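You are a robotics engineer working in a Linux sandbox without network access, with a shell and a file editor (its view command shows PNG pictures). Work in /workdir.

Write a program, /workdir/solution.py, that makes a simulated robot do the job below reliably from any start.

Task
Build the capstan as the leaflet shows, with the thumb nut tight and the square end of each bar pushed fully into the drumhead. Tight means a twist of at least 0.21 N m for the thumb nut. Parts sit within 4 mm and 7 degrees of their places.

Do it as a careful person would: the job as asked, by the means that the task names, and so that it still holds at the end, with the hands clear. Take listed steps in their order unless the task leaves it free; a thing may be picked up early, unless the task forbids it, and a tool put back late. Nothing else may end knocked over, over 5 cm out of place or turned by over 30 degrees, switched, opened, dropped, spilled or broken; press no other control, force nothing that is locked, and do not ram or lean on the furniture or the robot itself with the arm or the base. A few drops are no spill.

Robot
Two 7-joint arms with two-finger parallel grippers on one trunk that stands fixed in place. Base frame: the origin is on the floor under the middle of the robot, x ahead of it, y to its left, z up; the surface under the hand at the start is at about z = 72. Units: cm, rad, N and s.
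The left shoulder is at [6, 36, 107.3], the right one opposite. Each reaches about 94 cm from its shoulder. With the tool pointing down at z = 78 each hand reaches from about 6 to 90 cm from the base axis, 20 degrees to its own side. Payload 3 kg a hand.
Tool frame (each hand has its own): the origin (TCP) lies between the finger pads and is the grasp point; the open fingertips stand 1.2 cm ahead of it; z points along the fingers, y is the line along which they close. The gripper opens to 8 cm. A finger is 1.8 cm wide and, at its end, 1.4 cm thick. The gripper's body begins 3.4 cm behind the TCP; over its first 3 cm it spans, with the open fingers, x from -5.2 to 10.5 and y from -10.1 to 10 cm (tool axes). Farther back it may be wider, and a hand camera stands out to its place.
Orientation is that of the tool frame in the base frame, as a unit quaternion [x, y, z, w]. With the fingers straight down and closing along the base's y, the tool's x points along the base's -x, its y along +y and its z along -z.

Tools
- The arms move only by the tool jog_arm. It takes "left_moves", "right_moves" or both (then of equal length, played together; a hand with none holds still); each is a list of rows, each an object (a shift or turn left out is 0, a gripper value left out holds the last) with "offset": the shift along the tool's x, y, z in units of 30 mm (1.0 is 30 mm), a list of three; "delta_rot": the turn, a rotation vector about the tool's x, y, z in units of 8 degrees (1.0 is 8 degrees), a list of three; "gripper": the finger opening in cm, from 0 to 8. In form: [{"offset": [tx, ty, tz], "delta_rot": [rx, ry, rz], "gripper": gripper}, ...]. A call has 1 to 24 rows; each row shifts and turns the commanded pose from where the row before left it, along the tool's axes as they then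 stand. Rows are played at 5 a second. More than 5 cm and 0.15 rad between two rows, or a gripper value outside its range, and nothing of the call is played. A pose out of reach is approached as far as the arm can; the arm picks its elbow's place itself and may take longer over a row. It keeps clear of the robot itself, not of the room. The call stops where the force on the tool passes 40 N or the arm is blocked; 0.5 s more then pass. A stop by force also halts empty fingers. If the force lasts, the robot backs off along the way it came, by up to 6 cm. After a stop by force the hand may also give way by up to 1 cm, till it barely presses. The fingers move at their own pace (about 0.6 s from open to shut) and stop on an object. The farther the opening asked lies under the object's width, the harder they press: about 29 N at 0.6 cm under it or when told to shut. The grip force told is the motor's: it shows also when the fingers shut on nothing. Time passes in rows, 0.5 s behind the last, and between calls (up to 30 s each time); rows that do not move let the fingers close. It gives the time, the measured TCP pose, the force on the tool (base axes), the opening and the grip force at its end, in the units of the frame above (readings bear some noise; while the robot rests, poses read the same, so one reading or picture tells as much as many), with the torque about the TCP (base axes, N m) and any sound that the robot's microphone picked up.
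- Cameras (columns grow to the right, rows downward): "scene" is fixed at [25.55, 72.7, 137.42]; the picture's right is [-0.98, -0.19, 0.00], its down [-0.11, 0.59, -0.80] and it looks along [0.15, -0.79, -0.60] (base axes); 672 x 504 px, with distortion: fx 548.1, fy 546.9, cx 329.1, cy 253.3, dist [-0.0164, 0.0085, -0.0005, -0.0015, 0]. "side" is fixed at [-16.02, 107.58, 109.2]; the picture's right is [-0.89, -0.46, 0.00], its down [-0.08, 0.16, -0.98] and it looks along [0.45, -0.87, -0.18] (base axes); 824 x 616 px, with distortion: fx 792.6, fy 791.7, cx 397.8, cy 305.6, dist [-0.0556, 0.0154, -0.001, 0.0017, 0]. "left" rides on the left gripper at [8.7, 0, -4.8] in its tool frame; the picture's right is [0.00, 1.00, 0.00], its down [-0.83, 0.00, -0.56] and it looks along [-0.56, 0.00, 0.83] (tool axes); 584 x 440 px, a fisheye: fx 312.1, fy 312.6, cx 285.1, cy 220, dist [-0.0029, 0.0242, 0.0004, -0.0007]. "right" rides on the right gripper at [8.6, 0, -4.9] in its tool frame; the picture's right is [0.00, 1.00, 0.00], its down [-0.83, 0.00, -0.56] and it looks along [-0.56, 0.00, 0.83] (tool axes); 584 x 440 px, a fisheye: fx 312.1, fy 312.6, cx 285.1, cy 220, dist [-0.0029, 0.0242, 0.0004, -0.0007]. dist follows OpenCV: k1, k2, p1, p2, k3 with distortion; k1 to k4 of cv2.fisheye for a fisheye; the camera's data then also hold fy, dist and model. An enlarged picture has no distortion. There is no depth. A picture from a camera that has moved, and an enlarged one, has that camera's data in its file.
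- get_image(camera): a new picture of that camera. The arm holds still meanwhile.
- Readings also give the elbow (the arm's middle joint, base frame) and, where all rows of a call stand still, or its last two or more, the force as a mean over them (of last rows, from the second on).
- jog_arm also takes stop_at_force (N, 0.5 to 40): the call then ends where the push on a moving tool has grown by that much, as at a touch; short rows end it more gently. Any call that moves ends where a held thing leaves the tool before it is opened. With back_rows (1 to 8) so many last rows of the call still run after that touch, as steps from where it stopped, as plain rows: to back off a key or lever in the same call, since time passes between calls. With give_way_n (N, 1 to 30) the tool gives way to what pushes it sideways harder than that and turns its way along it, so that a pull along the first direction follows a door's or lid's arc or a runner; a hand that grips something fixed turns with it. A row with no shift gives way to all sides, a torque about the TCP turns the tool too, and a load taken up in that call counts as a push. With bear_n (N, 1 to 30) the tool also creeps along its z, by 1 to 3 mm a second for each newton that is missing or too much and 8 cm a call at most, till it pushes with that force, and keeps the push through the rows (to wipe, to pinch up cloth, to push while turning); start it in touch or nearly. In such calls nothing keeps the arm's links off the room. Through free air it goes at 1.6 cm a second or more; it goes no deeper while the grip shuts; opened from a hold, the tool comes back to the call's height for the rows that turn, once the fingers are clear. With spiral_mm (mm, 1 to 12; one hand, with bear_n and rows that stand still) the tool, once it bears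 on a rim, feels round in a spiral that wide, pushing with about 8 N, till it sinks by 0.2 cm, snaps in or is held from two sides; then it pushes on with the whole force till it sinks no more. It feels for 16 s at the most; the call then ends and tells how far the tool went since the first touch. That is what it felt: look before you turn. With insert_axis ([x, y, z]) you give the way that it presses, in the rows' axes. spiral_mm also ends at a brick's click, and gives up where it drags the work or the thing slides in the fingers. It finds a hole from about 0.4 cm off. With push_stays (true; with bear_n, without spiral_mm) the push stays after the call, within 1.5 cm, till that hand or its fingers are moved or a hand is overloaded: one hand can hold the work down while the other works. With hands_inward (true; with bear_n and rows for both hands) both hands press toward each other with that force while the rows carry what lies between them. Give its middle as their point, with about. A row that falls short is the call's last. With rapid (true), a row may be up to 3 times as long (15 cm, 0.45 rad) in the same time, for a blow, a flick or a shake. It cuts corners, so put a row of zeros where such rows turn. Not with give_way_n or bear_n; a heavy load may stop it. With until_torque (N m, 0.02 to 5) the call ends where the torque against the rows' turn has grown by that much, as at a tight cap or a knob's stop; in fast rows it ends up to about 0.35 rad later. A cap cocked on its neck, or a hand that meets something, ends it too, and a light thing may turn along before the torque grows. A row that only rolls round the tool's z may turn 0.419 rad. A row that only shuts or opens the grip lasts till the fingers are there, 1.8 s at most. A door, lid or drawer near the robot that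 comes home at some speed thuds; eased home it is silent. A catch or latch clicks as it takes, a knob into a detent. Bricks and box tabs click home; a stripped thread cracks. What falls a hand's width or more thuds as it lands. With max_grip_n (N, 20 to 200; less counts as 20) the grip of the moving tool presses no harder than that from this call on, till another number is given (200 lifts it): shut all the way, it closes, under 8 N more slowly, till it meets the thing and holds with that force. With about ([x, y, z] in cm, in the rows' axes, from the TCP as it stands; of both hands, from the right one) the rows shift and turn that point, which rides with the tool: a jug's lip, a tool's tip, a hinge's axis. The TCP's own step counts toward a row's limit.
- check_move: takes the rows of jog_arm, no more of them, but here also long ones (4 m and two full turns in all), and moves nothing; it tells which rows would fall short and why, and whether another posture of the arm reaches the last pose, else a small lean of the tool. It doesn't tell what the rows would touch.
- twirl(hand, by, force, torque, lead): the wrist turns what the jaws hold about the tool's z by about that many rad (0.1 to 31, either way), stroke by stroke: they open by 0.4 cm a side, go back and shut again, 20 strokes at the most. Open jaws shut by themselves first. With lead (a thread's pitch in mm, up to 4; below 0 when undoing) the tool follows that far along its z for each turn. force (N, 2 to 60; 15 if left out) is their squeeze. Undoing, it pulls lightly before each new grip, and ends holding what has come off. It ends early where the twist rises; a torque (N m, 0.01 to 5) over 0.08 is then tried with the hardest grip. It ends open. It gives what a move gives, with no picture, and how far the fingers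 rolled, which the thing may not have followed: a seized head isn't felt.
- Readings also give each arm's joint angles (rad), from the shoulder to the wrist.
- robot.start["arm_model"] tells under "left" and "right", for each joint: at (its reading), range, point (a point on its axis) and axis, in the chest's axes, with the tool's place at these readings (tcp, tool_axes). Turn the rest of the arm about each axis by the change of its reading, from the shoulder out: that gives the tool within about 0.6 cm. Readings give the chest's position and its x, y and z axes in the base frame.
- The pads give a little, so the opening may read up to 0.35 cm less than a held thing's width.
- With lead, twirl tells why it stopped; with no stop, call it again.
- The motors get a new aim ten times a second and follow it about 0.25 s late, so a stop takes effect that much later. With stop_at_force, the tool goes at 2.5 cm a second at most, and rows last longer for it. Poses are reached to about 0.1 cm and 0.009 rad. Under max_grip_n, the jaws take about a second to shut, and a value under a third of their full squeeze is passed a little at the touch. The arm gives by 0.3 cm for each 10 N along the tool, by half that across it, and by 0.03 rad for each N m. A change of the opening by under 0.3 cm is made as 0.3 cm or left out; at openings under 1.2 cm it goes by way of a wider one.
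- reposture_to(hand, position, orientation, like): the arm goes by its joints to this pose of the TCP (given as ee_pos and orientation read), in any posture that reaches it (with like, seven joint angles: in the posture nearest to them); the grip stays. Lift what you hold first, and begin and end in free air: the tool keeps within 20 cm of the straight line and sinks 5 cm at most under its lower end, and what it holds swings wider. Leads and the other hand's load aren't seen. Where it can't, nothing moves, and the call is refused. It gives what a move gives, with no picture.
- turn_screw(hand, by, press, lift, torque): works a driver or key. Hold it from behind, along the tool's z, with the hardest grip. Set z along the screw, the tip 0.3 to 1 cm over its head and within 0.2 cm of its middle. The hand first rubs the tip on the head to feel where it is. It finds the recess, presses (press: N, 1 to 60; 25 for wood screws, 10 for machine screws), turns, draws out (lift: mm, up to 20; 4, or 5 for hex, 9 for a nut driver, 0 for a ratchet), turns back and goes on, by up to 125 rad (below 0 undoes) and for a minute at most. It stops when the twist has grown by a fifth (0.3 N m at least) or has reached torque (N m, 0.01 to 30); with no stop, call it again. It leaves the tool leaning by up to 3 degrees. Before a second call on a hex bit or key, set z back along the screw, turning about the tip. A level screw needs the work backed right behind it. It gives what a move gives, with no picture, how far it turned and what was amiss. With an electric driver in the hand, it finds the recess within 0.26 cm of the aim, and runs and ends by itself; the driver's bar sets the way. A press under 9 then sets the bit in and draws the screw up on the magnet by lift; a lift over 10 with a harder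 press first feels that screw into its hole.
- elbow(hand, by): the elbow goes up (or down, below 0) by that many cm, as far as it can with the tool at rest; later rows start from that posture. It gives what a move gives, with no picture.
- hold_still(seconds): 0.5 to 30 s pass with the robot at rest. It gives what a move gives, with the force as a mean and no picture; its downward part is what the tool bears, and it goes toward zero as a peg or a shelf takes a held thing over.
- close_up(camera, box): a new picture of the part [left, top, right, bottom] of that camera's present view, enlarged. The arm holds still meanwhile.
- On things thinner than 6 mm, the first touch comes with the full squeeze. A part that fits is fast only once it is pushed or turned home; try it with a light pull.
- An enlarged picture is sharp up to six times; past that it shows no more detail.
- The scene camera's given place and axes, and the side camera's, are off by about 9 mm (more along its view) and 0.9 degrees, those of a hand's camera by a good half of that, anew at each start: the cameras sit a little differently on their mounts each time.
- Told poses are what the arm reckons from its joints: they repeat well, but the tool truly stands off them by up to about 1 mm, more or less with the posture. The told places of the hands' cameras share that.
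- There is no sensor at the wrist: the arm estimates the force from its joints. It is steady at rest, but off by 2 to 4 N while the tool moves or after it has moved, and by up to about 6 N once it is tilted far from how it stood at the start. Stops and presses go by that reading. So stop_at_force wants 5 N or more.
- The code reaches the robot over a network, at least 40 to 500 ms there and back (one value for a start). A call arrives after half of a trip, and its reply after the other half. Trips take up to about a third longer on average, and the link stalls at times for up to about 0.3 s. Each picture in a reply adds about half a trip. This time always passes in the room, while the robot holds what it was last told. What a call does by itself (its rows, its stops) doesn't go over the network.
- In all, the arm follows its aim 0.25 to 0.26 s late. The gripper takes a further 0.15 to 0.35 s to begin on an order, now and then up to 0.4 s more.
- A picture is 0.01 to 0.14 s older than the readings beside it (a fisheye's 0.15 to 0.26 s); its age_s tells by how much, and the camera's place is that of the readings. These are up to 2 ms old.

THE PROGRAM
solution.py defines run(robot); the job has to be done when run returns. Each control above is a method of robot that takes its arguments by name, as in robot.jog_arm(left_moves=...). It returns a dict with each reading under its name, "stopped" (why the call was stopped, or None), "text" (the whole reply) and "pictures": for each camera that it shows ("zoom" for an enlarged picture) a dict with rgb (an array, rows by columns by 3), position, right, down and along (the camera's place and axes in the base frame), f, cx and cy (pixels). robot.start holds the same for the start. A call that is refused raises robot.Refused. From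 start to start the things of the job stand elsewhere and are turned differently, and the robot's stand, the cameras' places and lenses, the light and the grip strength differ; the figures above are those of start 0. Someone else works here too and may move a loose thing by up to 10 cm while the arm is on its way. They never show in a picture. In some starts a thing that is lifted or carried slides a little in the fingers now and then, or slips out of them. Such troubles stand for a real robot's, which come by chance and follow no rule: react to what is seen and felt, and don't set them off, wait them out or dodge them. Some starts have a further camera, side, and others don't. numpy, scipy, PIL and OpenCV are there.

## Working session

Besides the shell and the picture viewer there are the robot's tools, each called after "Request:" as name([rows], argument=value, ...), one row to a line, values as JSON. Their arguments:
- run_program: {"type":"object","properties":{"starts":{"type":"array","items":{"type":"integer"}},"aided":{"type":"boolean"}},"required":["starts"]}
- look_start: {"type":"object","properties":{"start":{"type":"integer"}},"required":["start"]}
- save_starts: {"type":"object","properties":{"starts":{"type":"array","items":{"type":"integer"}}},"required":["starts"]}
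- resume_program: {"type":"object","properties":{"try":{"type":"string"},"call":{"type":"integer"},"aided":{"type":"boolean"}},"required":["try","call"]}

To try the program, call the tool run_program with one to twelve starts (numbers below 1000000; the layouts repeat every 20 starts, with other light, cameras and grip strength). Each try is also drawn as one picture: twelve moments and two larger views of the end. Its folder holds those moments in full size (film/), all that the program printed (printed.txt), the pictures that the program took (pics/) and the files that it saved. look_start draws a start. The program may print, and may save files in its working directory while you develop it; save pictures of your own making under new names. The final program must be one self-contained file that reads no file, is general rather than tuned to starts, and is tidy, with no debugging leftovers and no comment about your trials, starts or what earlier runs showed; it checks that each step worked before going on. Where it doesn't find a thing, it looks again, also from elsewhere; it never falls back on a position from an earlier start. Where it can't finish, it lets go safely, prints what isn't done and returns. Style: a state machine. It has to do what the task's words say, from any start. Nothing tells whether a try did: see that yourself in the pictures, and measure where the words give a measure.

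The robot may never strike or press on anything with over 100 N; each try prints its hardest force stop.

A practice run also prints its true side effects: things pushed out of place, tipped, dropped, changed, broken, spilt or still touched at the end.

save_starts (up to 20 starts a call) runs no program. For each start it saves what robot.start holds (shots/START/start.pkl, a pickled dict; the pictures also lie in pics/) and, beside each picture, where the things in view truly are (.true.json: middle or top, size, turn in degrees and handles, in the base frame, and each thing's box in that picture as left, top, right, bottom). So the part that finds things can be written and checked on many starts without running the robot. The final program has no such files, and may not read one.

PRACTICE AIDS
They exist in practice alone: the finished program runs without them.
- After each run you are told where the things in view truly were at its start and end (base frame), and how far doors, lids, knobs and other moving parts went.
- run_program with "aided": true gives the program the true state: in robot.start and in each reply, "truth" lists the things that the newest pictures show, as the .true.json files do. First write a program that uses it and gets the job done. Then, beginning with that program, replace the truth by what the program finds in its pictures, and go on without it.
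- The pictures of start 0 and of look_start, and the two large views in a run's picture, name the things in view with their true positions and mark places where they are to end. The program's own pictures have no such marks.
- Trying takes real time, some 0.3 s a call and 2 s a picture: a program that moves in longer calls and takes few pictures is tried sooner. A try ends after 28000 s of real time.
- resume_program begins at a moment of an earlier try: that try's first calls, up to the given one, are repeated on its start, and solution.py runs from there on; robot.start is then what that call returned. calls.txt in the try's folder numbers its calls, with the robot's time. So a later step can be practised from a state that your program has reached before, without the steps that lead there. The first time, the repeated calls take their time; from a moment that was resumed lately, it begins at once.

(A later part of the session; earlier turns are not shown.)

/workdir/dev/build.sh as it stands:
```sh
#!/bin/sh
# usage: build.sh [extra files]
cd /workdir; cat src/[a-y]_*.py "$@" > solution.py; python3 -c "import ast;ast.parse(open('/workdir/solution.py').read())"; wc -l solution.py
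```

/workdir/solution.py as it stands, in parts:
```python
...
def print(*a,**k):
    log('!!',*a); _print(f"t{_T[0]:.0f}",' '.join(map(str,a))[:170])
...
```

View /workdir/runs/044_start81/film.png

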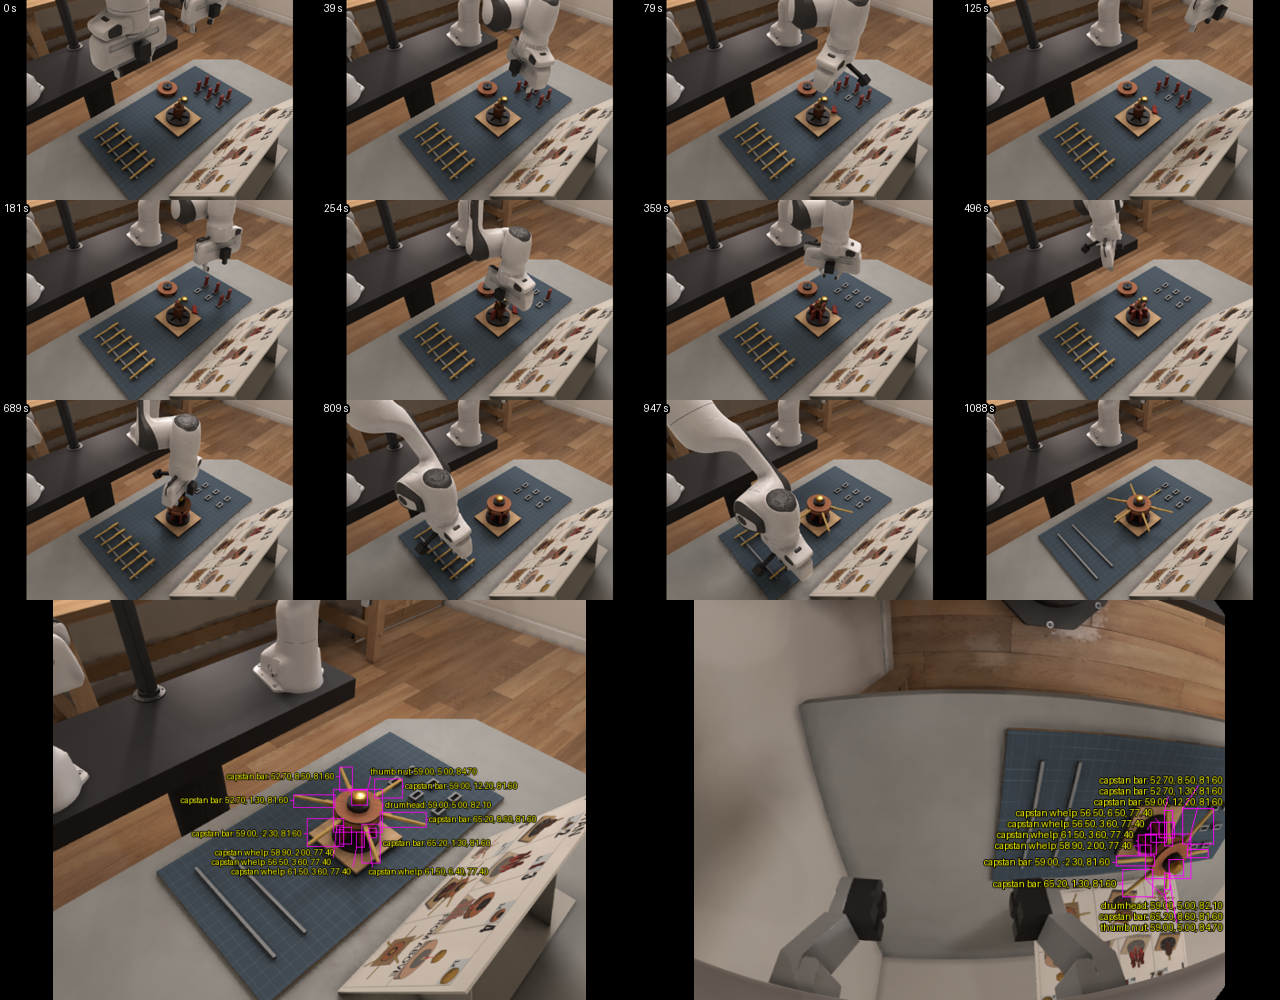

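```bash
cd /workdir; for s in 70 72 82 71; do d=runs/044_start$s; echo "== $d"; awk '/STATE tighten_nut/{f=1} /STATE check/{f=0} f' $d/log.txt | grep -v TEXT | tail -30 | sed -E 's/^ +//; s/p\[[^]]*\]//; s/j\[[^]]*\]//; s/the torque grew by the amount asked//' | cut -c1-150; done
```

```text
== runs/044_start70
t718.9 #363 l jog_a 20 {'until_torque': 0.4}  a[-134.5    0.3    0. ] F[0. 1. 0.] M[-0.13 -0.08  0.  ] w2.68 g30  
t721.1 #364 l jog_a 2   a[-134.5    0.3    0. ] F[-1.  1. -0.] M[ 0.01 -0.08  0.08] w4.08 g0  
t725.8 #365 l jog_a 20   a[15.5  0.1  0.2] F[-1.  1.  1.] M[ 0.   -0.19  0.06] w4.08 g0  
t727.3 #366 l jog_a 2   a[15.5  0.1  0.2] F[-1.  1.  1.] M[ 0.01 -0.17  0.05] w2.68 g30  
t731.9 #367 l jog_a 20 {'until_torque': 0.4}  a[-117.7    0.     0.3] F[-1.  2.  0.] M[-0.05 -0.32  0.06] w2.68 g30  stopped in row 19 (left hand): 
t733.4 #368 l jog_a 2   a[-117.7    0.     0.3] F[-2.  2.  0.] M[-0.02 -0.32  0.05] w4.08 g0  
t737.3 #369 l jog_a 16   a[ 2.4  0.1 -0. ] F[-3.  2.  1.] M[-0.11 -0.38  0.  ] w4.08 g0  
t738.8 #370 l jog_a 2   a[ 2.4  0.1 -0. ] F[-3.  2.  2.] M[-0.1  -0.41 -0.04] w2.68 g30  
t739.8 #371 l jog_a 20 {'until_torque': 0.24}  a[2.3 0.  0. ] F[-2.  2.  2.] M[-0.26 -0.33 -0.04] w2.68 g30  stopped in row 2 (left hand): 
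t741.1 #372 l jog_a 2   a[2.3 0.  0. ] F[-2.  2.  2.] M[-0.08 -0.29  0.04] w4.08 g0  
t742.4 #373 l jog_a 2   a[2.3 0.  0. ] F[-2.  1.  2.] M[-0.07 -0.34  0.09] w4.08 g0  
t743.9 #374 l jog_a 2   a[2.4 0.  0. ] F[-2. -1.  2.] M[-0.13 -0.29  0.02] w2.68 g30  
t744.9 #375 l jog_a 20 {'until_torque': 0.24}  a[2.2 0.  0. ] F[-2.  1.  2.] M[-0.2  -0.34  0.11] w2.68 g30  stopped in row 2 (left hand): 
t746.2 #376 l jog_a 2   a[2.2 0.  0. ] F[-2.  1.  2.] M[-0.07 -0.39  0.11] w4.08 g0  
t747.3 #377 l jog_a 2   a[2.2 0.  0. ] F[-3.  1.  2.] M[-0.07 -0.4   0.11] w4.08 g0  
t748.8 #378 l jog_a 2   a[2.3 0.  0. ] F[-3.  1.  2.] M[ 0.08 -0.45  0.17] w2.68 g30  
t749.9 #379 l jog_a 20 {'until_torque': 0.24}  a[1.7 0.  0. ] F[-2.  0.  2.] M[-0.03 -0.34  0.14] w2.68 g30  stopped in row 3 (left hand): 
t751.4 #380 l jog_a 2   a[1.7 0.  0. ] F[-2.  0.  2.] M[-0.01 -0.37  0.14] w4.08 g0  
t752.5 #381 l jog_a 2   a[1.7 0.  0. ] F[-2.  0.  2.] M[-0.03 -0.37  0.14] w4.08 g0  
t754.0 #382 l jog_a 2   a[1.8 0.  0. ] F[-2.  1.  2.] M[ 0.07 -0.41  0.29] w2.68 g30  
t755.1 #383 l jog_a 20 {'until_torque': 0.24}  a[1.7 0.  0. ] F[-1.  0.  1.] M[-0.08 -0.22  0.11] w2.68 g30  stopped in row 2 (left hand): 
t756.8 #384 l jog_a 2   a[1.7 0.  0. ] F[-1. -0.  1.] M[ 0.05 -0.28  0.08] w4.08 g0  
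t757.9 #385 l jog_a 2   a[1.7 0.  0. ] F[-1. -0.  1.] M[ 0.02 -0.28  0.08] w4.08 g0  
t759.4 #386 l jog_a 2   a[1.8 0.  0. ] F[-1. -0.  1.] M[ 0.19 -0.32  0.16] w2.68 g30  
t764.5 #387 l jog_a 20 {'until_torque': 0.4}  a[-27.8   0.    0. ] F[-2.  2.  1.] M[-0.21 -0.22  0.4 ] w2.68 g30  
t765.9 #388 l jog_a 2   a[-28.2   0.    0. ] F[-1.  3.  0.] M[-0.22 -0.17  0.06] w4.08 g0  
t767.6 #389 l jog_a 5   a[ 1.6 -0.1  0. ] F[-3.  0.  2.] M[ 0.07 -0.33 -0.07] w4.08 g0  
t769.1 #390 l jog_a 2   a[ 1.6 -0.1  0. ] F[-3. -3.  2.] M[ 0.21 -0.35  0.02] w2.68 g30  
t770.6 #391 l jog_a 2   a[ 1.6 -0.1  0. ] F[-2.  0.  2.] M[ 0.02 -0.3   0.02] w3.88 g0  
t772.1 #392 l jog_a 4   a[ 1.6 -0.1  0. ] F[-2.  2.  1.] M[-0.14 -0.29 -0.04] w3.88 g0  
== runs/044_start72
t651.4 #335 r jog_a 20 {'until_torque': 0.24}  a[37.4 -0.  -0.1] F[-1. -1.  2.] M[ 0.3  -0.06  0.4 ] w2.68 g22  
t652.7 #336 r jog_a 2   a[36.8 -0.  -0.1] F[-1. -1.  2.] M[ 0.27 -0.09  0.19] w4.08 g0  
t654.3 #337 r jog_a 5   a[66.7 -0.3  0. ] F[-2. -1.  3.] M[ 0.19 -0.07  0.14] w4.08 g0  
t655.8 #338 r jog_a 2   a[66.7 -0.1  0.1] F[-3. -0.  3.] M[ 0.16 -0.05  0.22] w2.68 g22  
t662.5 #339 r jog_a 20 {'until_torque': 0.4}  a[-83.    0.    0.2] F[ 1. -0.  2.] M[0.19 0.09 0.25] w2.68 g22  
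t664.0 #340 r jog_a 2   a[-83.    0.    0.2] F[ 1. -1.  2.] M[0.2  0.09 0.06] w4.08 g0  
t668.7 #341 r jog_a 20   a[67.   0.2 -0.1] F[ 1. -0.  1.] M[0.16 0.13 0.15] w4.08 g0  
t670.1 #342 r jog_a 2   a[66.9  0.2 -0.1] F[ 1. -1.  1.] M[0.13 0.13 0.21] w2.68 g22  
t671.3 #343 r jog_a 20 {'until_torque': 0.24}  a[66.1  0.1 -0.1] F[1. 0. 0.] M[0.18 0.15 0.21] w2.68 g22  stopped in row 3 (right hand): 
t672.7 #344 r jog_a 2   a[66.2  0.1 -0.1] F[1. 0. 0.] M[0.12 0.1  0.11] w4.08 g0  
t673.8 #345 r jog_a 2   a[66.2  0.1 -0.1] F[1. 0. 0.] M[0.12 0.09 0.11] w4.08 g0  
t675.4 #346 r jog_a 2   a[66.2  0.1 -0.1] F[1. 1. 0.] M[0.1  0.07 0.02] w2.68 g22  
t677.0 #347 r jog_a 20 {'until_torque': 0.24}  a[63.1  0.1 -0.1] F[-1. -0.  1.] M[ 0.1  -0.06  0.23] w2.7 g22  stopped in row 3 (right hand): 
t678.5 #348 r jog_a 2   a[63.1  0.1 -0.1] F[-1.  0.  1.] M[ 0.08 -0.08  0.24] w4.1 g0  
t680.1 #349 r jog_a 5   a[93.2 -0.2  0. ] F[-2.  1.  2.] M[-0.12 -0.22  0.01] w4.1 g0  
t681.6 #350 r jog_a 2   a[93.2 -0.2  0. ] F[-2.  1.  3.] M[-0.09 -0.19  0.05] w2.7 g22  
t683.3 #351 r jog_a 20 {'until_torque': 0.24}  a[89.6 -0.2 -0. ] F[-3.  1.  3.] M[ 0.05 -0.26  0.08] w2.74 g22  stopped in row 4 (right hand): 
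t684.8 #352 r jog_a 2   a[89.7 -0.2 -0. ] F[-2.  1.  2.] M[ 0.01 -0.33  0.07] w4.13 g0  
t685.8 #353 r jog_a 2   a[89.7 -0.2 -0. ] F[-2.  1.  2.] M[ 0.01 -0.33  0.06] w4.13 g0  
t687.3 #354 r jog_a 2   a[89.7  0.   0. ] F[-1. -1.  2.] M[ 0.   -0.24  0.07] w2.72 g22  
t688.4 #355 r jog_a 20 {'until_torque': 0.24}  a[88.7  0.   0. ] F[-1.  2.  3.] M[-0.19 -0.02  0.13] w2.74 g22  stopped in row 3 (right hand): 
t689.9 #356 r jog_a 2   a[88.7  0.   0. ] F[-2.  2.  3.] M[-0.18 -0.1   0.14] w4.13 g0  
t691.0 #357 r jog_a 2   a[88.7  0.   0. ] F[-0.  2.  3.] M[-0.13  0.02  0.08] w4.13 g0  
t692.6 #358 r jog_a 2   a[88.7  0.   0. ] F[-0.  2.  3.] M[-0.14 -0.01  0.02] w2.74 g22  
t698.9 #359 r jog_a 20 {'until_torque': 0.4}  a[58.8  0.  -0.2] F[1. 1. 2.] M[-0.1   0.07  0.31] w2.74 g22  
t700.2 #360 r jog_a 2   a[58.7  0.  -0.2] F[1. 1. 2.] M[-0.08  0.1   0.09] w4.13 g0  
t701.8 #361 r jog_a 5   a[88.9 -0.   0.2] F[1. 1. 2.] M[-0.06  0.01  0.23] w4.13 g0  
t703.3 #362 r jog_a 2   a[88.9 -0.   0.2] F[0. 1. 2.] M[-0.07  0.07  0.16] w2.74 g22  
t705.0 #363 r jog_a 2   a[88.9 -0.   0.2] F[1. 1. 2.] M[-0.09  0.02  0.21] w3.94 g0  
t706.5 #364 r jog_a 4   a[88.9 -0.   0.2] F[ 0. -0.  1.] M[ 0.04 -0.07  0.  ] w3.94 g0  
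== runs/044_start82
t745.4 #351 l jog_a 20 {'until_torque': 0.24}  a[-25.9  -0.1   0.1] F[ 0. -0. -0.] M[-0.02 -0.13  0.32] w2.69 g24  
t747.0 #352 l jog_a 2   a[-26.5  -0.1   0.1] F[ 0.  0. -0.] M[ 0.05 -0.14  0.04] w4.09 g0  
t748.8 #353 l jog_a 5   a[ 3.4 -0.1  0. ] F[-0.  1. -1.] M[-0.11 -0.25  0.  ] w4.09 g0  
t750.4 #354 l jog_a 2   a[3.4 0.  0. ] F[-1.  2. -1.] M[-0.07 -0.2  -0.03] w2.69 g24  
t756.8 #355 l jog_a 20 {'until_torque': 0.4}  a[-146.2    0.1    0.2] F[-5.  1.  1.] M[ 0.12 -0.12  0.27] w2.69 g24  
t758.6 #356 l jog_a 2   a[-146.3    0.1    0.2] F[-1. -1. -1.] M[ 0.13 -0.14  0.  ] w4.09 g0  
t763.4 #357 l jog_a 20   a[ 3.6 -0.  -0.1] F[ 0. -1. -0.] M[ 0.22 -0.15  0.19] w4.09 g0  
t764.9 #358 l jog_a 2   a[3.6 0.  0. ] F[ 0.  1. -0.] M[ 0.24 -0.13  0.1 ] w2.69 g24  
t766.1 #359 l jog_a 20 {'until_torque': 0.24}  a[ 3.3 -0.  -0.1] F[ 1. -0. -1.] M[ 0.29 -0.16  0.16] w2.69 g24  stopped in row 2 (left hand): 
t767.7 #360 l jog_a 2   a[ 3.3 -0.  -0.1] F[ 0. -1. -1.] M[ 0.19 -0.12  0.16] w4.09 g0  
t768.9 #361 l jog_a 2   a[ 3.3 -0.  -0.1] F[ 1. -1. -1.] M[ 0.18 -0.11  0.17] w4.09 g0  
t770.5 #362 l jog_a 2   a[ 3.3 -0.  -0.1] F[-0. -0. -1.] M[ 0.23 -0.2   0.25] w2.69 g24  
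t771.6 #363 l jog_a 20 {'until_torque': 0.24}  a[ 2.7 -0.1 -0.1] F[ 0. -0. -1.] M[ 0.04 -0.14  0.06] w2.69 g24  stopped in row 2 (left hand): 
t773.0 #364 l jog_a 2   a[ 2.7 -0.1 -0.1] F[ 0. -1. -1.] M[ 0.11 -0.17  0.07] w4.09 g0  
t774.2 #365 l jog_a 2   a[ 2.7 -0.1 -0.1] F[ 0. -1. -1.] M[ 0.11 -0.17  0.08] w4.09 g0  
t775.6 #366 l jog_a 2   a[ 2.7 -0.1 -0.1] F[ 0. -1. -1.] M[ 0.19 -0.16 -0.01] w2.69 g24  
t776.7 #367 l jog_a 20 {'until_torque': 0.24}  a[ 2.6 -0.  -0.1] F[ 0. -0. -1.] M[-0.04 -0.21  0.1 ] w2.69 g24  stopped in row 2 (left hand): 
t778.3 #368 l jog_a 2   a[ 2.6 -0.1 -0.1] F[ 0. -0. -1.] M[ 0.02 -0.22 -0.03] w4.09 g0  
t779.5 #369 l jog_a 2   a[ 2.6 -0.1 -0.1] F[ 0. -1. -1.] M[ 0.03 -0.22 -0.03] w4.09 g0  
t781.2 #370 l jog_a 2   a[ 2.6 -0.1 -0.1] F[ 0. -1. -1.] M[ 0.08 -0.23  0.01] w2.69 g24  
t782.3 #371 l jog_a 20 {'until_torque': 0.24}  a[ 2.4 -0.1 -0.1] F[ 0. -0. -0.] M[-0.03 -0.25  0.  ] w2.69 g24  stopped in row 2 (left hand): 
t783.8 #372 l jog_a 2   a[ 2.4 -0.  -0.1] F[ 0. -0. -0.] M[-0.02 -0.23 -0.06] w4.09 g0  
t785.0 #373 l jog_a 2   a[ 2.4 -0.  -0.1] F[-0. -0. -0.] M[ 0.01 -0.23 -0.06] w4.09 g0  
t786.5 #374 l jog_a 2   a[ 2.4 -0.1 -0.1] F[ 0. -0. -0.] M[ 0.04 -0.26 -0.11] w2.69 g24  
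t793.5 #375 l jog_a 20 {'until_torque': 0.4}  a[-26.9  -0.    0.1] F[ 0. -1. -1.] M[ 0.05 -0.12  0.06] w2.69 g24  stopped in row 20 (left hand): 
t794.9 #376 l jog_a 2   a[-26.9   0.    0. ] F[-0. -0. -1.] M[ 0.1  -0.19  0.14] w4.09 g0  
t796.7 #377 l jog_a 5   a[ 3.3 -0.1  0.1] F[-1. -1. -1.] M[ 0.1  -0.31  0.03] w4.09 g0  
t798.2 #378 l jog_a 2   a[ 3.3 -0.1  0.1] F[-1. -1. -1.] M[ 0.1  -0.31  0.03] w2.69 g24  
t799.8 #379 l jog_a 2   a[ 3.3 -0.1  0.1] F[-1. -1. -1.] M[ 0.13 -0.3   0.03] w3.89 g0  
t801.4 #380 l jog_a 4   a[ 3.3 -0.1  0.1] F[-1.  1. -2.] M[-0.09 -0.2  -0.04] w3.89 g0  
== runs/044_start71
t624.9 #342 l jog_a 20 {'until_torque': 0.4}  a[-151.    -0.1    0.1] F[-4.  0.  2.] M[0.09 0.31 0.09] w2.67 g42  
t626.7 #343 l jog_a 2   a[-151.1   -0.1    0.1] F[ 1. -0.  1.] M[-0.03  0.16  0.05] w4.16 g0  
t631.2 #344 l jog_a 20   a[-0.9 -0.3 -0. ] F[ 1.  1. -2.] M[-0.1   0.03 -0.02] w4.16 g0  
t633.1 #345 l jog_a 2   a[-1.  -0.3 -0. ] F[ 1.  1. -2.] M[-0.07  0.05 -0.02] w2.67 g41  
t637.1 #346 l jog_a 20 {'until_torque': 0.4}  a[-111.1   -0.2   -0. ] F[ 2. -2. -1.] M[ 0.25  0.19 -0.14] w2.67 g42  stopped in row 16 (left hand): 
t638.5 #347 l jog_a 2   a[-110.6   -0.2   -0. ] F[ 2. -1. -0.] M[0.23 0.2  0.07] w4.16 g0  
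t642.5 #348 l jog_a 17   a[ 9.6  0.1 -0.1] F[2. 0. 1.] M[ 0.    0.2  -0.04] w4.16 g0  
t644.3 #349 l jog_a 2   a[ 9.6  0.2 -0.1] F[2. 0. 1.] M[ 0.01  0.3  -0.12] w2.67 g42  
t645.3 #350 l jog_a 20 {'until_torque': 0.24}  a[ 9.1  0.1 -0.1] F[1. 1. 0.] M[-0.02  0.   -0.08] w2.67 g42  stopped in row 2 (left hand): 
t646.7 #351 l jog_a 2   a[ 9.5  0.1 -0.1] F[1. 0. 0.] M[ 0.01 -0.01  0.01] w4.16 g0  
t647.6 #352 l jog_a 2   a[ 9.5  0.1 -0.1] F[1. 0. 0.] M[-0.08  0.08 -0.02] w4.16 g0  
t649.0 #353 l jog_a 2   a[ 9.9  0.1 -0.1] F[0. 3. 0.] M[-0.06  0.23 -0.08] w2.67 g42  
t649.9 #354 l jog_a 20 {'until_torque': 0.24}  a[ 9.1  0.1 -0.1] F[1. 1. 1.] M[-0.14  0.33 -0.22] w2.67 g42  stopped in row 2 (left hand): 
t651.1 #355 l jog_a 2   a[ 9.6  0.1 -0.1] F[ 1. -0.  1.] M[-0.09  0.23  0.02] w4.16 g0  
t652.1 #356 l jog_a 2   a[ 9.6  0.1 -0.1] F[1. 0. 1.] M[-0.09  0.25  0.09] w4.16 g0  
t653.5 #357 l jog_a 2   a[10.   0.1 -0.1] F[0. 1. 1.] M[-0.1   0.27  0.03] w2.67 g42  
t654.4 #358 l jog_a 20 {'until_torque': 0.24}  a[ 9.3  0.1 -0.1] F[0. 1. 2.] M[-0.11  0.1  -0.1 ] w2.67 g42  stopped in row 2 (left hand): 
t655.8 #359 l jog_a 2   a[ 9.8  0.1 -0.1] F[ 0. -0.  2.] M[-0.14  0.09  0.07] w4.16 g0  
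t656.7 #360 l jog_a 2   a[ 9.8  0.1 -0.1] F[1. 0. 2.] M[-0.15  0.1   0.07] w4.16 g0  
t658.2 #361 l jog_a 2   a[ 9.8  0.1 -0.1] F[ 1. -0.  2.] M[-0.2   0.07  0.11] w2.67 g42  
t659.2 #362 l jog_a 20 {'until_torque': 0.24}  a[ 9.1  0.1 -0.1] F[0. 0. 2.] M[-0.13  0.08  0.01] w2.67 g42  stopped in row 3 (left hand): 
t660.4 #363 l jog_a 2   a[ 9.1  0.1 -0.1] F[0. 0. 2.] M[-0.04  0.09  0.14] w4.16 g0  
t661.4 #364 l jog_a 2   a[ 9.1  0.1 -0.1] F[ 0. -0.  2.] M[-0.04  0.07  0.14] w4.16 g0  
t663.2 #365 l jog_a 2   a[ 9.1  0.1 -0.1] F[-0.  0.  2.] M[-0.03  0.04  0.07] w2.67 g41  
t665.4 #366 l jog_a 20 {'until_torque': 0.4}  a[ 4.5 -0.  -0.2] F[0. 1. 2.] M[0.11 0.05 0.32] w2.67 g42  stopped in row 5 (left hand): 
t666.8 #367 l jog_a 2   a[ 4.5 -0.  -0.2] F[ 1. -0.  1.] M[-0.06  0.14  0.19] w4.16 g0  
t667.7 #368 l jog_a 2   a[ 4.5 -0.  -0.2] F[ 1. -0.  1.] M[-0.07  0.13  0.2 ] w4.16 g0  
t669.4 #369 l jog_a 2   a[ 4.5 -0.  -0.1] F[-2.  0.  1.] M[-0.31  0.2   0.08] w2.67 g42  
t670.8 #370 l jog_a 2   a[ 4.5 -0.  -0.1] F[0. 1. 0.] M[-0.15  0.03  0.02] w3.86 g0  
t672.1 #371 l jog_a 4   a[ 4.5 -0.  -0.1] F[-1.  0. -1.] M[-0.1  -0.04 -0.02] w3.86 g0  
```

```bash
cd /workdir; grep -h -A1 " twirl " runs/*/log.txt 2>/dev/null | cut -c1-420 | sed -E 's/p\[[^]]*\]//; s/j\[[^]]*\]//' | grep -v '^--' | awk 'NR<=60'; echo; for d in runs/0{36,42,44}_*; do echo -n "$(basename $d | cut -c10-):$(awk '/STATE tighten_nut/{f=1} /STATE check/{f=0} f' $d/log.txt | grep until_torque | tail -1 | sed -E 's/.* g([0-9]+) .*/\1/') "; done
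```

```text
    t570.2 #288 l twirl 0 {'by': 20 'force': 25 'torque': 0.3 'lead': 1.25}  a[92.9  0.2 -0.1] F[ 0. -0.  0.] M[0.16 0.01 0.1 ] w4.16  
      TEXT fingers rolled: 19.548 | strokes: 7
    t632.9 #289 l twirl 0 {'by': 25 'force': 25 'torque': 0.3 'lead': 1.25}  a[92.4 -0.3 -0.4] F[ 0.  0. -0.] M[0.05 0.   0.11] w4.16  
      TEXT fingers rolled: 15.708 | strokes: 6
    t439.5 #254 l twirl 0 {'by': 20 'force': 25 'torque': 0.3 'lead': 1.25}  a[104.8   0.5   0.7] F[2. 3. 1.] M[-0.37  0.14 -0.07] w4.18  
      TEXT fingers rolled: 19.373 | strokes: 7
    t503.9 #255 l twirl 0 {'by': 25 'force': 25 'torque': 0.3 'lead': 1.25}  a[104.3   0.4   0. ] F[ 1.  3. -0.] M[-0.4   0.04 -0.08] w4.18  
      TEXT fingers rolled: 15.708 | strokes: 6
    t632.6 #282 l twirl 0 {'by': 20 'force': 25 'torque': 0.3 'lead': 1.25}  a[114.2  -0.6   0. ] F[ 2.  1. -1.] M[-0.02  0.09 -0.08] w4.19  
      TEXT fingers rolled: 19.199 | strokes: 7
    t696.3 #283 l twirl 0 {'by': 25 'force': 25 'torque': 0.3 'lead': 1.25}  a[113.6  -0.1   0.8] F[ 2. -1. -1.] M[ 0.05  0.04 -0.03] w4.19  
      TEXT fingers rolled: 15.708 | strokes: 6
    t700.5 #290 l twirl 0 {'by': -20 'force': 25 'lead': -1.25}  a[42.5  0.4  0.3] F[-0.  0.  1.] M[ 0.07 -0.01  0.03] w4.16  
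      TEXT fingers rolled: -17.977 | strokes: 6
    t762.6 #291 l twirl 0 {'by': -20 'force': 25 'lead': -1.25}  a[92.3  0.1  0.4] F[ 0. -1.  1.] M[ 0.28 -0.12  0.02] w4.16  
      TEXT fingers rolled: -13.439 | strokes: 5
    t794.3 #292 l twirl 0 {'by': -20 'force': 25 'lead': -1.25}  a[92.3  0.   0.6] F[-0. -2. -0.] M[0.25 0.03 0.11] w2.68  it has come off its thread and is still held
      TEXT fingers rolled: -6.283 | strokes: 3 | stopped: it has come off its thread and is still held
    t561.1 #289 l twirl 0 {'by': 20 'force': 25 'torque': 0.3 'lead': 1.25}  a[94.6 -0.3 -0.4] F[0. 1. 0.] M[-0.08  0.08  0.07] w4.16  
      TEXT fingers rolled: 19.548 | strokes: 7
    t624.1 #290 l twirl 0 {'by': 20 'force': 25 'torque': 0.3 'lead': 1.25}  a[94.3 -1.   0.1] F[-0. -1. -1.] M[ 0.13 -0.01  0.05] w4.16  
      TEXT fingers rolled: 15.708 | strokes: 6
    t661.5 #291 l twirl 0 {'by': 20 'force': 25 'torque': 0.3 'lead': 1.25}  a[176.9   0.3   0.9] F[ 0. -1. -0.] M[ 0.14 -0.06  0.02] w4.24  the twist at the wrist rose to the torque asked for
      TEXT fingers rolled: 3.403 | strokes: 5 | stopped: the twist at the wrist rose to the torque asked for
    t469.4 #248 l twirl 0 {'by': 20 'force': 25 'torque': 0.3 'lead': 1.25}  a[104.5   0.6   0.5] F[-0. -0. -1.] M[-0.13  0.03  0.11] w4.18  
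      TEXT fingers rolled: 19.373 | strokes: 7
    t530.9 #249 l twirl 0 {'by': 20 'force': 25 'torque': 0.3 'lead': 1.25}  a[103.9  -0.    0.4] F[-1. -1. -2.] M[ 0.14  0.01 -0.11] w4.18  
      TEXT fingers rolled: 15.708 | strokes: 6
    t569.4 #250 l twirl 0 {'by': 20 'force': 25 'torque': 0.3 'lead': 1.25}  a[151.2  -0.    0.6] F[-0. -2. -1.] M[0.24 0.18 0.06] w4.18  the twist at the wrist rose to the torque asked for
      TEXT fingers rolled: 3.77 | strokes: 5 | stopped: the twist at the wrist rose to the torque asked for
    t492.1 #268 l twirl 0 {'by': 20 'force': 25 'torque': 0.3 'lead': 1.25}  a[94.9  0.   0.2] F[ 1. -2.  0.] M[ 0.22 -0.01  0.15] w4.18  
      TEXT fingers rolled: 19.548 | strokes: 7
    t555.8 #269 l twirl 0 {'by': 20 'force': 25 'torque': 0.3 'lead': 1.25}  a[94.5  0.7  0.2] F[ 1. -0. -2.] M[0.11 0.12 0.04] w4.18  
      TEXT fingers rolled: 15.708 | strokes: 6
    t622.6 #270 l twirl 0 {'by': 20 'force': 25 'torque': 0.3 'lead': 1.25}  a[66.5  0.5  0.5] F[ 1. -2. -4.] M[0.29 0.16 0.03] w4.18  
      TEXT fingers rolled: 9.442 | strokes: 8
    t665.4 #271 l twirl 0 {'by': 20 'force': 25 'torque': 0.3 'lead': 1.25}  a[-179.1   -0.1   -0.7] F[ 1. -2. -2.] M[0.42 0.1  0.1 ] w4.22  the twist at the wrist rose to the torque asked for
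      TEXT fingers rolled: 1.501 | strokes: 5 | stopped: the twist at the wrist rose to the torque asked for
    t564.4 #310 l twirl 0 {'by': 20 'force': 25 'torque': 0.3 'lead': 1.25}  a[113.6   0.8   0.4] F[ 0. -0.  1.] M[ 0.09 -0.06  0.1 ] w4.18  
      TEXT stops so far: 1 | fingers rolled: 19.722 | strokes: 7
    t629.0 #311 l twirl 0 {'by': 20 'force': 25 'torque': 0.3 'lead': 1.25}  a[112.6   0.5  -0.1] F[ 0. -2.  1.] M[0.26 0.06 0.19] w4.18  
      TEXT stops so far: 1 | fingers rolled: 15.708 | strokes: 6
    t681.9 #312 l twirl 0 {'by': 20 'force': 25 'torque': 0.3 'lead': 1.25}  a[2.5 0.  0.5] F[ 1. -1.  0.] M[0.22 0.   0.04] w4.19  the twist at the wrist rose to the torque asked for
      TEXT stops so far: 1 | fingers rolled: 5.934 | strokes: 6 | stopped: the twist at the wrist rose to the torque asked for
    t422.8 #241 l twirl 0 {'by': 20 'force': 25 'torque': 0.3 'lead': 1.25}  a[110.1  -0.4  -0.3] F[-1.  0.  0.] M[-0.01 -0.09  0.06] w4.24  
      TEXT fingers rolled: 19.548 | strokes: 7
    t485.6 #242 l twirl 0 {'by': 20 'force': 25 'torque': 0.3 'lead': 1.25}  a[110.    0.1  -0.3] F[ 0.  0. -1.] M[-0.01  0.13  0.14] w4.24  
      TEXT fingers rolled: 15.708 | strokes: 6
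    t511.1 #243 l twirl 0 {'by': 20 'force': 25 'torque': 0.3 'lead': 1.25}  a[-172.5   -0.2    0.6] F[-0. -1. -1.] M[0.05 0.09 0.03] w4.28  the twist at the wrist rose to the torque asked for
      TEXT fingers rolled: 2.461 | strokes: 3 | stopped: the twist at the wrist rose to the torque asked for
    t458.3 #244 l twirl 0 {'by': 20 'force': 25 'torque': 0.3 'lead': 1.25}  a[94.5 -0.4  0.1] F[ 0.  0. -1.] M[-0.05 -0.03 -0.03] w4.16  
      TEXT fingers rolled: 19.548 | strokes: 7
    t519.2 #245 l twirl 0 {'by': 20 'force': 25 'torque': 0.3 'lead': 1.25}  a[93.3  0.2  0.6] F[-1.  2.  1.] M[-0.22 -0.17 -0.01] w4.19  
      TEXT fingers rolled: 15.708 | strokes: 6
    t543.4 #246 l twirl 0 {'by': 20 'force': 25 'torque': 0.3 'lead': 1.25}  a[-177.4    0.5   -0.2] F[ 1.  0. -0.] M[-0.14  0.03  0.02] w4.19  the twist at the wrist rose to the torque asked for
      TEXT fingers rolled: 2.356 | strokes: 3 | stopped: the twist at the wrist rose to the torque asked for
    t533.6 #251 l twirl 0 {'by': 20 'force': 25 'torque': 0.3 'lead': 1.25}  a[104.3  -0.3   0.2] F[-0.  0. -1.] M[ 0.06 -0.02 -0.09] w4.18  
      TEXT fingers rolled: 19.373 | strokes: 7
    t596.9 #252 l twirl 0 {'by': 20 'force': 25 'torque': 0.3 'lead': 1.25}  a[104.4   0.4   0.8] F[-0.  1. -1.] M[-0.02 -0.11 -0.11] w4.18  
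      TEXT fingers rolled: 15.708 | strokes: 6

47: 48: 49: 50: 51: 52: 53: 54: 55: 56: 57: 58: 59:20 60:44 61:42 62: 63:34 64:36 65:30 66:25 67:37 68:40 69:22 73:21 70:30 71:42 72:22 74:41 75:41 76:39 77:41 78:23 79:36 80:33 81:40 82:24 
```

```bash
cd /workdir; d=runs/042_start59; awk '/STATE tighten_nut/{f=1} /STATE check/{f=0} f' $d/log.txt | grep -v TEXT | tail -34 | sed -E 's/^ +//; s/j\[[^]]*\]//; s/the torque grew by the amount asked//' | cut -c1-170; sed -n '355,400p' $d/calls.txt | cut -c1-120 | head -5; wc -l $d/calls.txt
```

```text
t616.6 #310 l jog_a 20 {'until_torque': 0.24} p[68.94 -0.06 85.23] a[17.7  0.1 -0.2] F[ 1. -0.  0.] M[ 0.27 -0.09  0.02] w2.74 g20  stopped in row 3 (left hand): 
t617.8 #311 l jog_a 2  p[68.95 -0.06 85.23] a[17.6  0.1 -0.2] F[0. 0. 0.] M[ 0.18 -0.12  0.04] w4.14 g0  
t618.9 #312 l jog_a 2  p[68.94 -0.06 85.23] a[17.6  0.1 -0.2] F[ 0.  0. -0.] M[ 0.19 -0.12  0.04] w4.14 g0  
t620.4 #313 l jog_a 2  p[68.95 -0.06 85.23] a[17.6 -0.  -0.2] F[-0.  1.  0.] M[ 0.06 -0.18  0.05] w2.74 g20  
t626.6 #314 l jog_a 20 {'until_torque': 0.24} p[68.94 -0.06 85.23] a[-12.1   0.   -0.2] F[1. 0. 1.] M[-0.09 -0.06  0.02] w2.74 g20  
t628.1 #315 l jog_a 2  p[68.95 -0.05 85.23] a[-12.2   0.   -0.2] F[1. 0. 1.] M[-0.03 -0.06 -0.08] w4.14 g0  
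t629.7 #316 l jog_a 5  p[69.04 -0.03 85.18] a[17.7  0.   0.2] F[ 0. -0.  0.] M[ 0.14 -0.19 -0.09] w4.14 g0  
t631.2 #317 l jog_a 2  p[69.05 -0.02 85.19] a[17.6  0.   0.2] F[ 0. -0.  0.] M[ 0.05 -0.3  -0.1 ] w2.74 g20  
t635.9 #318 l jog_a 20 {'until_torque': 0.4} p[68.99 -0.09 85.17] a[-54.3   0.    0. ] F[-1.  0.  0.] M[ 0.06 -0.16 -0.24] w2.66 g20  stopped in row 11 (left hand): 
t637.3 #319 l jog_a 2  p[68.99 -0.09 85.17] a[-54.1   0.    0. ] F[ 0. -0.  0.] M[ 0.05 -0.11 -0.09] w4.07 g0  
t639.8 #320 l jog_a 9  p[68.97 -0.08 85.18] a[ 6.2  0.1 -0.3] F[ 1. -1.  1.] M[ 0.24 -0.06 -0.11] w4.07 g0  
t641.2 #321 l jog_a 2  p[68.97 -0.07 85.18] a[ 6.1  0.1 -0.3] F[ 1. -1.  1.] M[ 0.33 -0.01 -0.13] w2.66 g20  
t642.3 #322 l jog_a 20 {'until_torque': 0.24} p[68.97 -0.07 85.18] a[ 5.7 -0.  -0.3] F[-0. -1.  2.] M[ 0.19 -0.27 -0.01] w2.66 g21  stopped in row 2 (left hand): 
t643.7 #323 l jog_a 2  p[68.97 -0.06 85.18] a[ 5.7 -0.  -0.3] F[ 0. -2.  2.] M[ 0.14 -0.2  -0.11] w4.07 g0  
t644.8 #324 l jog_a 2  p[68.97 -0.06 85.18] a[ 5.7 -0.  -0.3] F[ 0. -2.  2.] M[ 0.15 -0.21 -0.11] w4.07 g0  
t646.3 #325 l jog_a 2  p[68.99 -0.07 85.19] a[5.7 0.2 0.1] F[ 1. -1.  2.] M[ 0.12 -0.13 -0.01] w2.66 g20  
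t647.4 #326 l jog_a 20 {'until_torque': 0.24} p[68.99 -0.07 85.19] a[5.5 0.3 0.1] F[ 0.  0. -0.] M[ 0.05 -0.06  0.12] w2.66 g20  stopped in row 3 (left hand): 
t648.7 #327 l jog_a 2  p[69.   -0.06 85.19] a[5.5 0.3 0.1] F[ 0.  0. -0.] M[ 0.07 -0.08  0.  ] w4.07 g0  
t649.8 #328 l jog_a 2  p[69.   -0.06 85.19] a[5.5 0.3 0.1] F[0. 0. 0.] M[ 0.08 -0.07  0.  ] w4.07 g0  
t651.4 #329 l jog_a 2  p[68.98 -0.06 85.2 ] a[ 5.5 -0.  -0.3] F[-0. -0.  0.] M[ 0.19 -0.12  0.01] w2.66 g20  
t652.4 #330 l jog_a 20 {'until_torque': 0.24} p[68.99 -0.06 85.2 ] a[ 5.2 -0.  -0.3] F[-1. -1.  0.] M[ 0.06 -0.2  -0.08] w2.66 g20  stopped in row 2 (left hand): 
t653.7 #331 l jog_a 2  p[68.99 -0.06 85.2 ] a[ 5.2 -0.  -0.3] F[-1. -0.  0.] M[ 0.18 -0.17 -0.04] w4.07 g0  
t654.7 #332 l jog_a 2  p[68.99 -0.06 85.21] a[ 5.2 -0.  -0.3] F[-1. -0.  0.] M[ 0.17 -0.18 -0.05] w4.07 g0  
t656.2 #333 l jog_a 2  p[69.01 -0.06 85.22] a[ 5.3  0.3 -0. ] F[0. 0. 0.] M[ 0.06 -0.02  0.05] w2.66 g20  
t657.2 #334 l jog_a 20 {'until_torque': 0.24} p[69.01 -0.06 85.22] a[ 4.9  0.3 -0. ] F[1. 0. 0.] M[-0.04 -0.07  0.  ] w2.66 g20  stopped in row 2 (left hand): 
t658.6 #335 l jog_a 2  p[69.01 -0.06 85.22] a[ 4.9  0.3 -0. ] F[0. 0. 0.] M[ 0.07 -0.09 -0.03] w4.07 g0  
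t659.7 #336 l jog_a 2  p[69.01 -0.06 85.22] a[ 4.9  0.3 -0. ] F[0. 0. 0.] M[ 0.06 -0.1  -0.03] w4.07 g0  
t661.1 #337 l jog_a 2  p[69.   -0.06 85.22] a[ 5.  -0.1  0.3] F[-0.  0. -0.] M[ 0.2  -0.26  0.18] w2.66 g19  
t667.0 #338 l jog_a 20 {'until_torque': 0.4} p[68.98 -0.07 85.26] a[-24.4  -0.    0.2] F[ 0. -0.  1.] M[ 0.11 -0.01  0.26] w2.66 g20  
t668.5 #339 l jog_a 2  p[68.98 -0.07 85.26] a[-25.   -0.    0.2] F[ 0. -0.  0.] M[ 0.12 -0.02  0.06] w4.07 g0  
t670.2 #340 l jog_a 5  p[68.97 -0.11 85.28] a[ 5.2  0.1 -0. ] F[ 1.  0. -0.] M[ 0.14  0.03 -0.12] w4.07 g0  
t671.7 #341 l jog_a 2  p[68.97 -0.05 85.28] a[ 5.   0.1 -0. ] F[0. 1. 0.] M[ 0.01 -0.06 -0.1 ] w2.66 g20  
t673.1 #342 l jog_a 2  p[68.97 -0.05 85.28] a[ 5.3  0.1 -0. ] F[0. 1. 0.] M[ 0.02 -0.07 -0.14] w3.89 g0  
t674.6 #343 l jog_a 4  p[68.98 -0.03 87.71] a[ 5.3  0.1 -0. ] F[ 2. -1. -0.] M[0.13 0.   0.04] w3.89 g0  
355 696.5 s reposture_to
356 699.6 s jog_arm
357 699.7 s close_up
358 701.2 s jog_arm
359 702.9 s jog_arm
538 runs/042_start59/calls.txt
```

```bash
cd /workdir; sed -n '339,343p' runs/042_start59/calls.txt; diff -rq src dev/src_044 && echo same
cat > dev/torque_test.py <<'EOF'
import numpy as np
from scipy.spatial.transform import Rotation as R
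def run(robot):
    def yaw(r):
        m = R.from_quat(r["left_orientation"]).as_matrix()
        return np.degrees(np.arctan2(m[1, 1], m[0, 1])) - 90
    def go(deg=0.0, g=None, n=3):
        k = max(1, int(np.ceil(abs(deg) / 1.5)))
        rows = [{"delta_rot": [0, 0, deg / k / 8]} for _ in range(k)] + [{"offset": [0, 0, 0]} for _ in range(n)]
        if g is not None: rows[0]["gripper"] = g
        return robot.jog_arm(left_moves=rows)
    y0 = yaw(robot.start)
    print("q", robot.start["left_orientation"], "y0", y0)
    for sweep in (2, 4, 6, 2, 4, 6, 2, 4, 6, 3, 3, 3, -3, -3, -6):
        r = go(g=4.1); r = go(yaw(r) - y0); a = go(g=0, n=5)
        b = go(sweep, n=0)
        c = go(g=4.1, n=3)
        print(f"sweep {sweep}: shut {yaw(a):.2f} Mz {a['left_moment'][2]:.2f} | turned {yaw(b):.2f} Mz {b['left_moment'][2]:.2f} w {b['left_grip_width']} | open {yaw(c):.2f} Mz {c['left_moment'][2]:.2f}")
EOF
cp dev/torque_test.py solution.py
```

```text
339 668.5 s jog_arm
340 670.2 s jog_arm
341 671.7 s jog_arm
342 673.1 s jog_arm
343 674.6 s jog_arm
same
```

Request:
resume_program(try="042_start59", call=341)

```text
start 59: the program ran to its end; ended at 801 s after 75 calls; force stops 0; side effects: none; picture: runs/045_start59/film.png
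truly, at the start (base frame, cm): capstan whelp middle [75.5, 18.5, 75.8], turned -90.0 degrees; capstan whelp middle [75.5, 24.0, 75.8], turned -90.0 degrees; capstan whelp middle [69.5, 18.5, 75.8], turned -90.0 degrees; capstan whelp middle [69.5, 24.0, 75.8], turned -90.0 degrees; capstan whelp middle [63.5, 18.5, 75.8], turned -90.0 degrees; capstan whelp middle [63.5, 24.0, 75.8], turned -90.0 degrees; drumhead middle [48.5, -0.6, 74.4], turned -150.0 degrees; capstan bar middle [76.5, -24.0, 74.1], turned -90.0 degrees; capstan bar middle [72.3, -24.0, 74.1], turned -90.0 degrees; capstan bar middle [68.1, -24.0, 74.1], turned -90.0 degrees; capstan bar middle [63.9, -24.0, 74.1], turned -90.0 degrees; capstan bar middle [59.7, -24.0, 74.1], turned -90.0 degrees; capstan bar middle [55.5, -24.0, 74.1], turned -90.0 degrees; thumb nut middle [47.9, 21.9, 72.9], turned 153.0 degrees; capstan barrel middle [69.0, 0.0, 78.7], turned -90.0 degrees; capstan board middle [66.0, 0.0, 72.9], turned -90.0 degrees
truly, at the end (base frame, cm): capstan whelp middle [66.5, 1.4, 77.4], turned 150.0 degrees; capstan whelp middle [71.5, 1.4, 77.4], turned 30.0 degrees; capstan whelp middle [71.4, -1.5, 77.4], turned -30.0 degrees; capstan whelp middle [66.4, -1.5, 77.4], turned -150.0 degrees; capstan whelp middle [68.9, -2.9, 77.4], turned -90.0 degrees; capstan whelp middle [69.0, 2.9, 77.4], turned 90.0 degrees; drumhead middle [68.9, 0.0, 82.1], turned -150.0 degrees; capstan bar middle [76.5, -24.0, 74.1], turned -90.0 degrees; capstan bar middle [72.3, -24.0, 74.1], turned -90.0 degrees; capstan bar middle [68.1, -24.0, 74.1], turned -90.0 degrees; capstan bar middle [63.9, -24.0, 74.1], turned -90.0 degrees; capstan bar middle [59.7, -24.0, 74.1], turned -90.0 degrees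; capstan bar middle [55.5, -24.0, 74.1], turned -90.0 degrees; thumb nut middle [68.9, 0.0, 84.7], turned 115.0 degrees; capstan barrel middle [68.9, 0.0, 78.7], turned -90.0 degrees; capstan board middle [66.0, 0.0, 72.9], turned -90.0 degrees
q [-0.044, 0.999, 0.001, 0.0] y0 5.043820933707153
sweep 2: shut 4.70 Mz 0.00 | turned 3.44 Mz 0.22 w 2.7 | open 2.75 Mz -0.04
sweep 4: shut 5.16 Mz 0.05 | turned 1.72 Mz 0.22 w 2.7 | open 1.15 Mz 0.00
sweep 6: shut 4.93 Mz -0.01 | turned -0.46 Mz 0.18 w 2.74 | open -0.92 Mz -0.05
sweep 2: shut 4.93 Mz -0.15 | turned 3.55 Mz 0.15 w 2.7 | open 2.98 Mz -0.23
sweep 4: shut 5.04 Mz 0.02 | turned 1.49 Mz 0.30 w 2.7 | open 1.03 Mz 0.06
sweep 6: shut 5.04 Mz -0.10 | turned -0.23 Mz 0.03 w 2.74 | open -0.80 Mz -0.17
sweep 2: shut 4.81 Mz -0.03 | turned 3.44 Mz 0.20 w 2.66 | open 2.86 Mz -0.10
sweep 4: shut 5.27 Mz -0.07 | turned 1.72 Mz 0.27 w 2.7 | open 1.15 Mz 0.00
sweep 6: shut 4.93 Mz 0.21 | turned -0.57 Mz 0.19 w 2.74 | open -1.26 Mz -0.03
sweep 3: shut 5.16 Mz 0.06 | turned 2.86 Mz 0.16 w 2.7 | open 2.29 Mz -0.09
sweep 3: shut 5.04 Mz -0.21 | turned 2.64 Mz 0.18 w 2.7 | open 2.06 Mz -0.06
sweep 3: shut 5.16 Mz -0.06 | turned 2.29 Mz 0.15 w 2.7 | open 1.83 Mz -0.08
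sweep -3: shut 5.04 Mz -0.32 | turned 7.57 Mz -0.32 w 2.7 | open 8.15 Mz -0.07
sweep -3: shut 5.27 Mz 0.01 | turned 7.57 Mz -0.25 w 2.66 | open 8.26 Mz 0.02
sweep -6: shut 5.04 Mz -0.10 | turned 10.78 Mz -0.23 w 2.66 | open 10.91 Mz -0.09
```

```bash
cd /workdir; dev/build.sh; grep -nE "open\(|pickle|hooks|truth|time\.sleep|print\(" solution.py; sed -n 1,60p solution.py; python3 - <<'EOF'
import ast,re
src=open('/workdir/solution.py').read(); t=ast.parse(src)
names=[n.name for n in ast.walk(t) if isinstance(n,(ast.FunctionDef,ast.ClassDef))]
for n in t.body:
    if isinstance(n,ast.Assign):
        names+=[x.id for tg in n.targets for x in ast.walk(tg) if isinstance(x,ast.Name)]
    if isinstance(n,(ast.Import,ast.ImportFrom)):
        names+=[(a.asname or a.name) for a in n.names]
print('used once:',[n for n in set(names) if len(re.findall(r'\b'+re.escape(n)+r'\b',src,re.I))<2])
print('longest line',max(map(len,src.split('\n'))))
EOF
python3 -c "import solution; print(solution.run)"; cp solution.py dev/final_046.py
```

```text
2122 solution.py
1604:                print(f"{state.name}: {trouble}")
2110:                print(f"GIVE_UP: {trouble}")
2112:        print("Not done:", ", ".join(place.name for place in places if not place.filled or place is self.place))
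from copy import copy
from enum import Enum, auto
from functools import cached_property, lru_cache
from itertools import product

import cv2
import numpy as np
from scipy import ndimage
from scipy.optimize import least_squares, linear_sum_assignment
from scipy.signal import find_peaks
from scipy.spatial import ConvexHull, cKDTree
from scipy.spatial.transform import Rotation

# ----------------------------------------------------------------------------
# Poses (4 x 4 matrices, cm) and cameras
# ----------------------------------------------------------------------------

X, Y, Z = np.eye(3)


def pose(position=(0, 0, 0), rotation=None):
    matrix = np.eye(4)
    matrix[:3, 3] = position
    if rotation is not None:
        matrix[:3, :3] = rotation
    return matrix


def shift(x=0.0, y=0.0, z=0.0):
    return pose((x, y, z))


def turn(axis, degrees):
    return pose(rotation=Rotation.from_rotvec(np.radians(degrees) * axis).as_matrix())


def twist(step):
    """The pose given by a shift (cm) and a rotation vector (rad)."""
    return pose(step[:3], Rotation.from_rotvec(step[3:]).as_matrix())


def untwist(matrix):
    return np.r_[matrix[:3, 3], Rotation.from_matrix(matrix[:3, :3]).as_rotvec()]


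def inverse(matrix):
    return np.linalg.inv(matrix)


def carry(matrix, points):
    return np.asarray(points, float) @ matrix[:3, :3].T + matrix[:3, 3]


def unit(vectors):
    vectors = np.asarray(vectors, float)
    return vectors / np.maximum(np.linalg.norm(vectors, axis=-1, keepdims=True), 1e-12)


def wrap(degrees, period=360.0):
    return (degrees + period / 2) % period - period / 2
used once: []
longest line 144
<function run at 0x7f2c72ba5300>
```

```bash
cd /workdir; python3 - <<'EOF'
p='src/a_geometry.py'; s=open(p).read()
doc='''"""Build the model capstan: six whelps, the drumhead, the thumb nut and six bars.

The hand cameras find each part by its colour and measure it by fitting its edges. Every part
is then taken, measured again in the fingers, fitted by feel and checked in a picture.
"""

'''
if not s.startswith('"""'): open(p,'w').write(doc+s)
EOF
dev/build.sh; head -9 solution.py; python3 -c "import solution"; cp solution.py dev/final_046.py; md5sum solution.py
```

```text
2128 solution.py
"""Build the model capstan: six whelps, the drumhead, the thumb nut and six bars.

The hand cameras find each part by its colour and measure it by fitting its edges. Every part
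is then taken, measured again in the fingers, fitted by feel and checked in a picture.
"""

from copy import copy
from enum import Enum, auto
from functools import cached_property, lru_cache
acaa59400053c86aa511c5dd8f30cc20  solution.py
```

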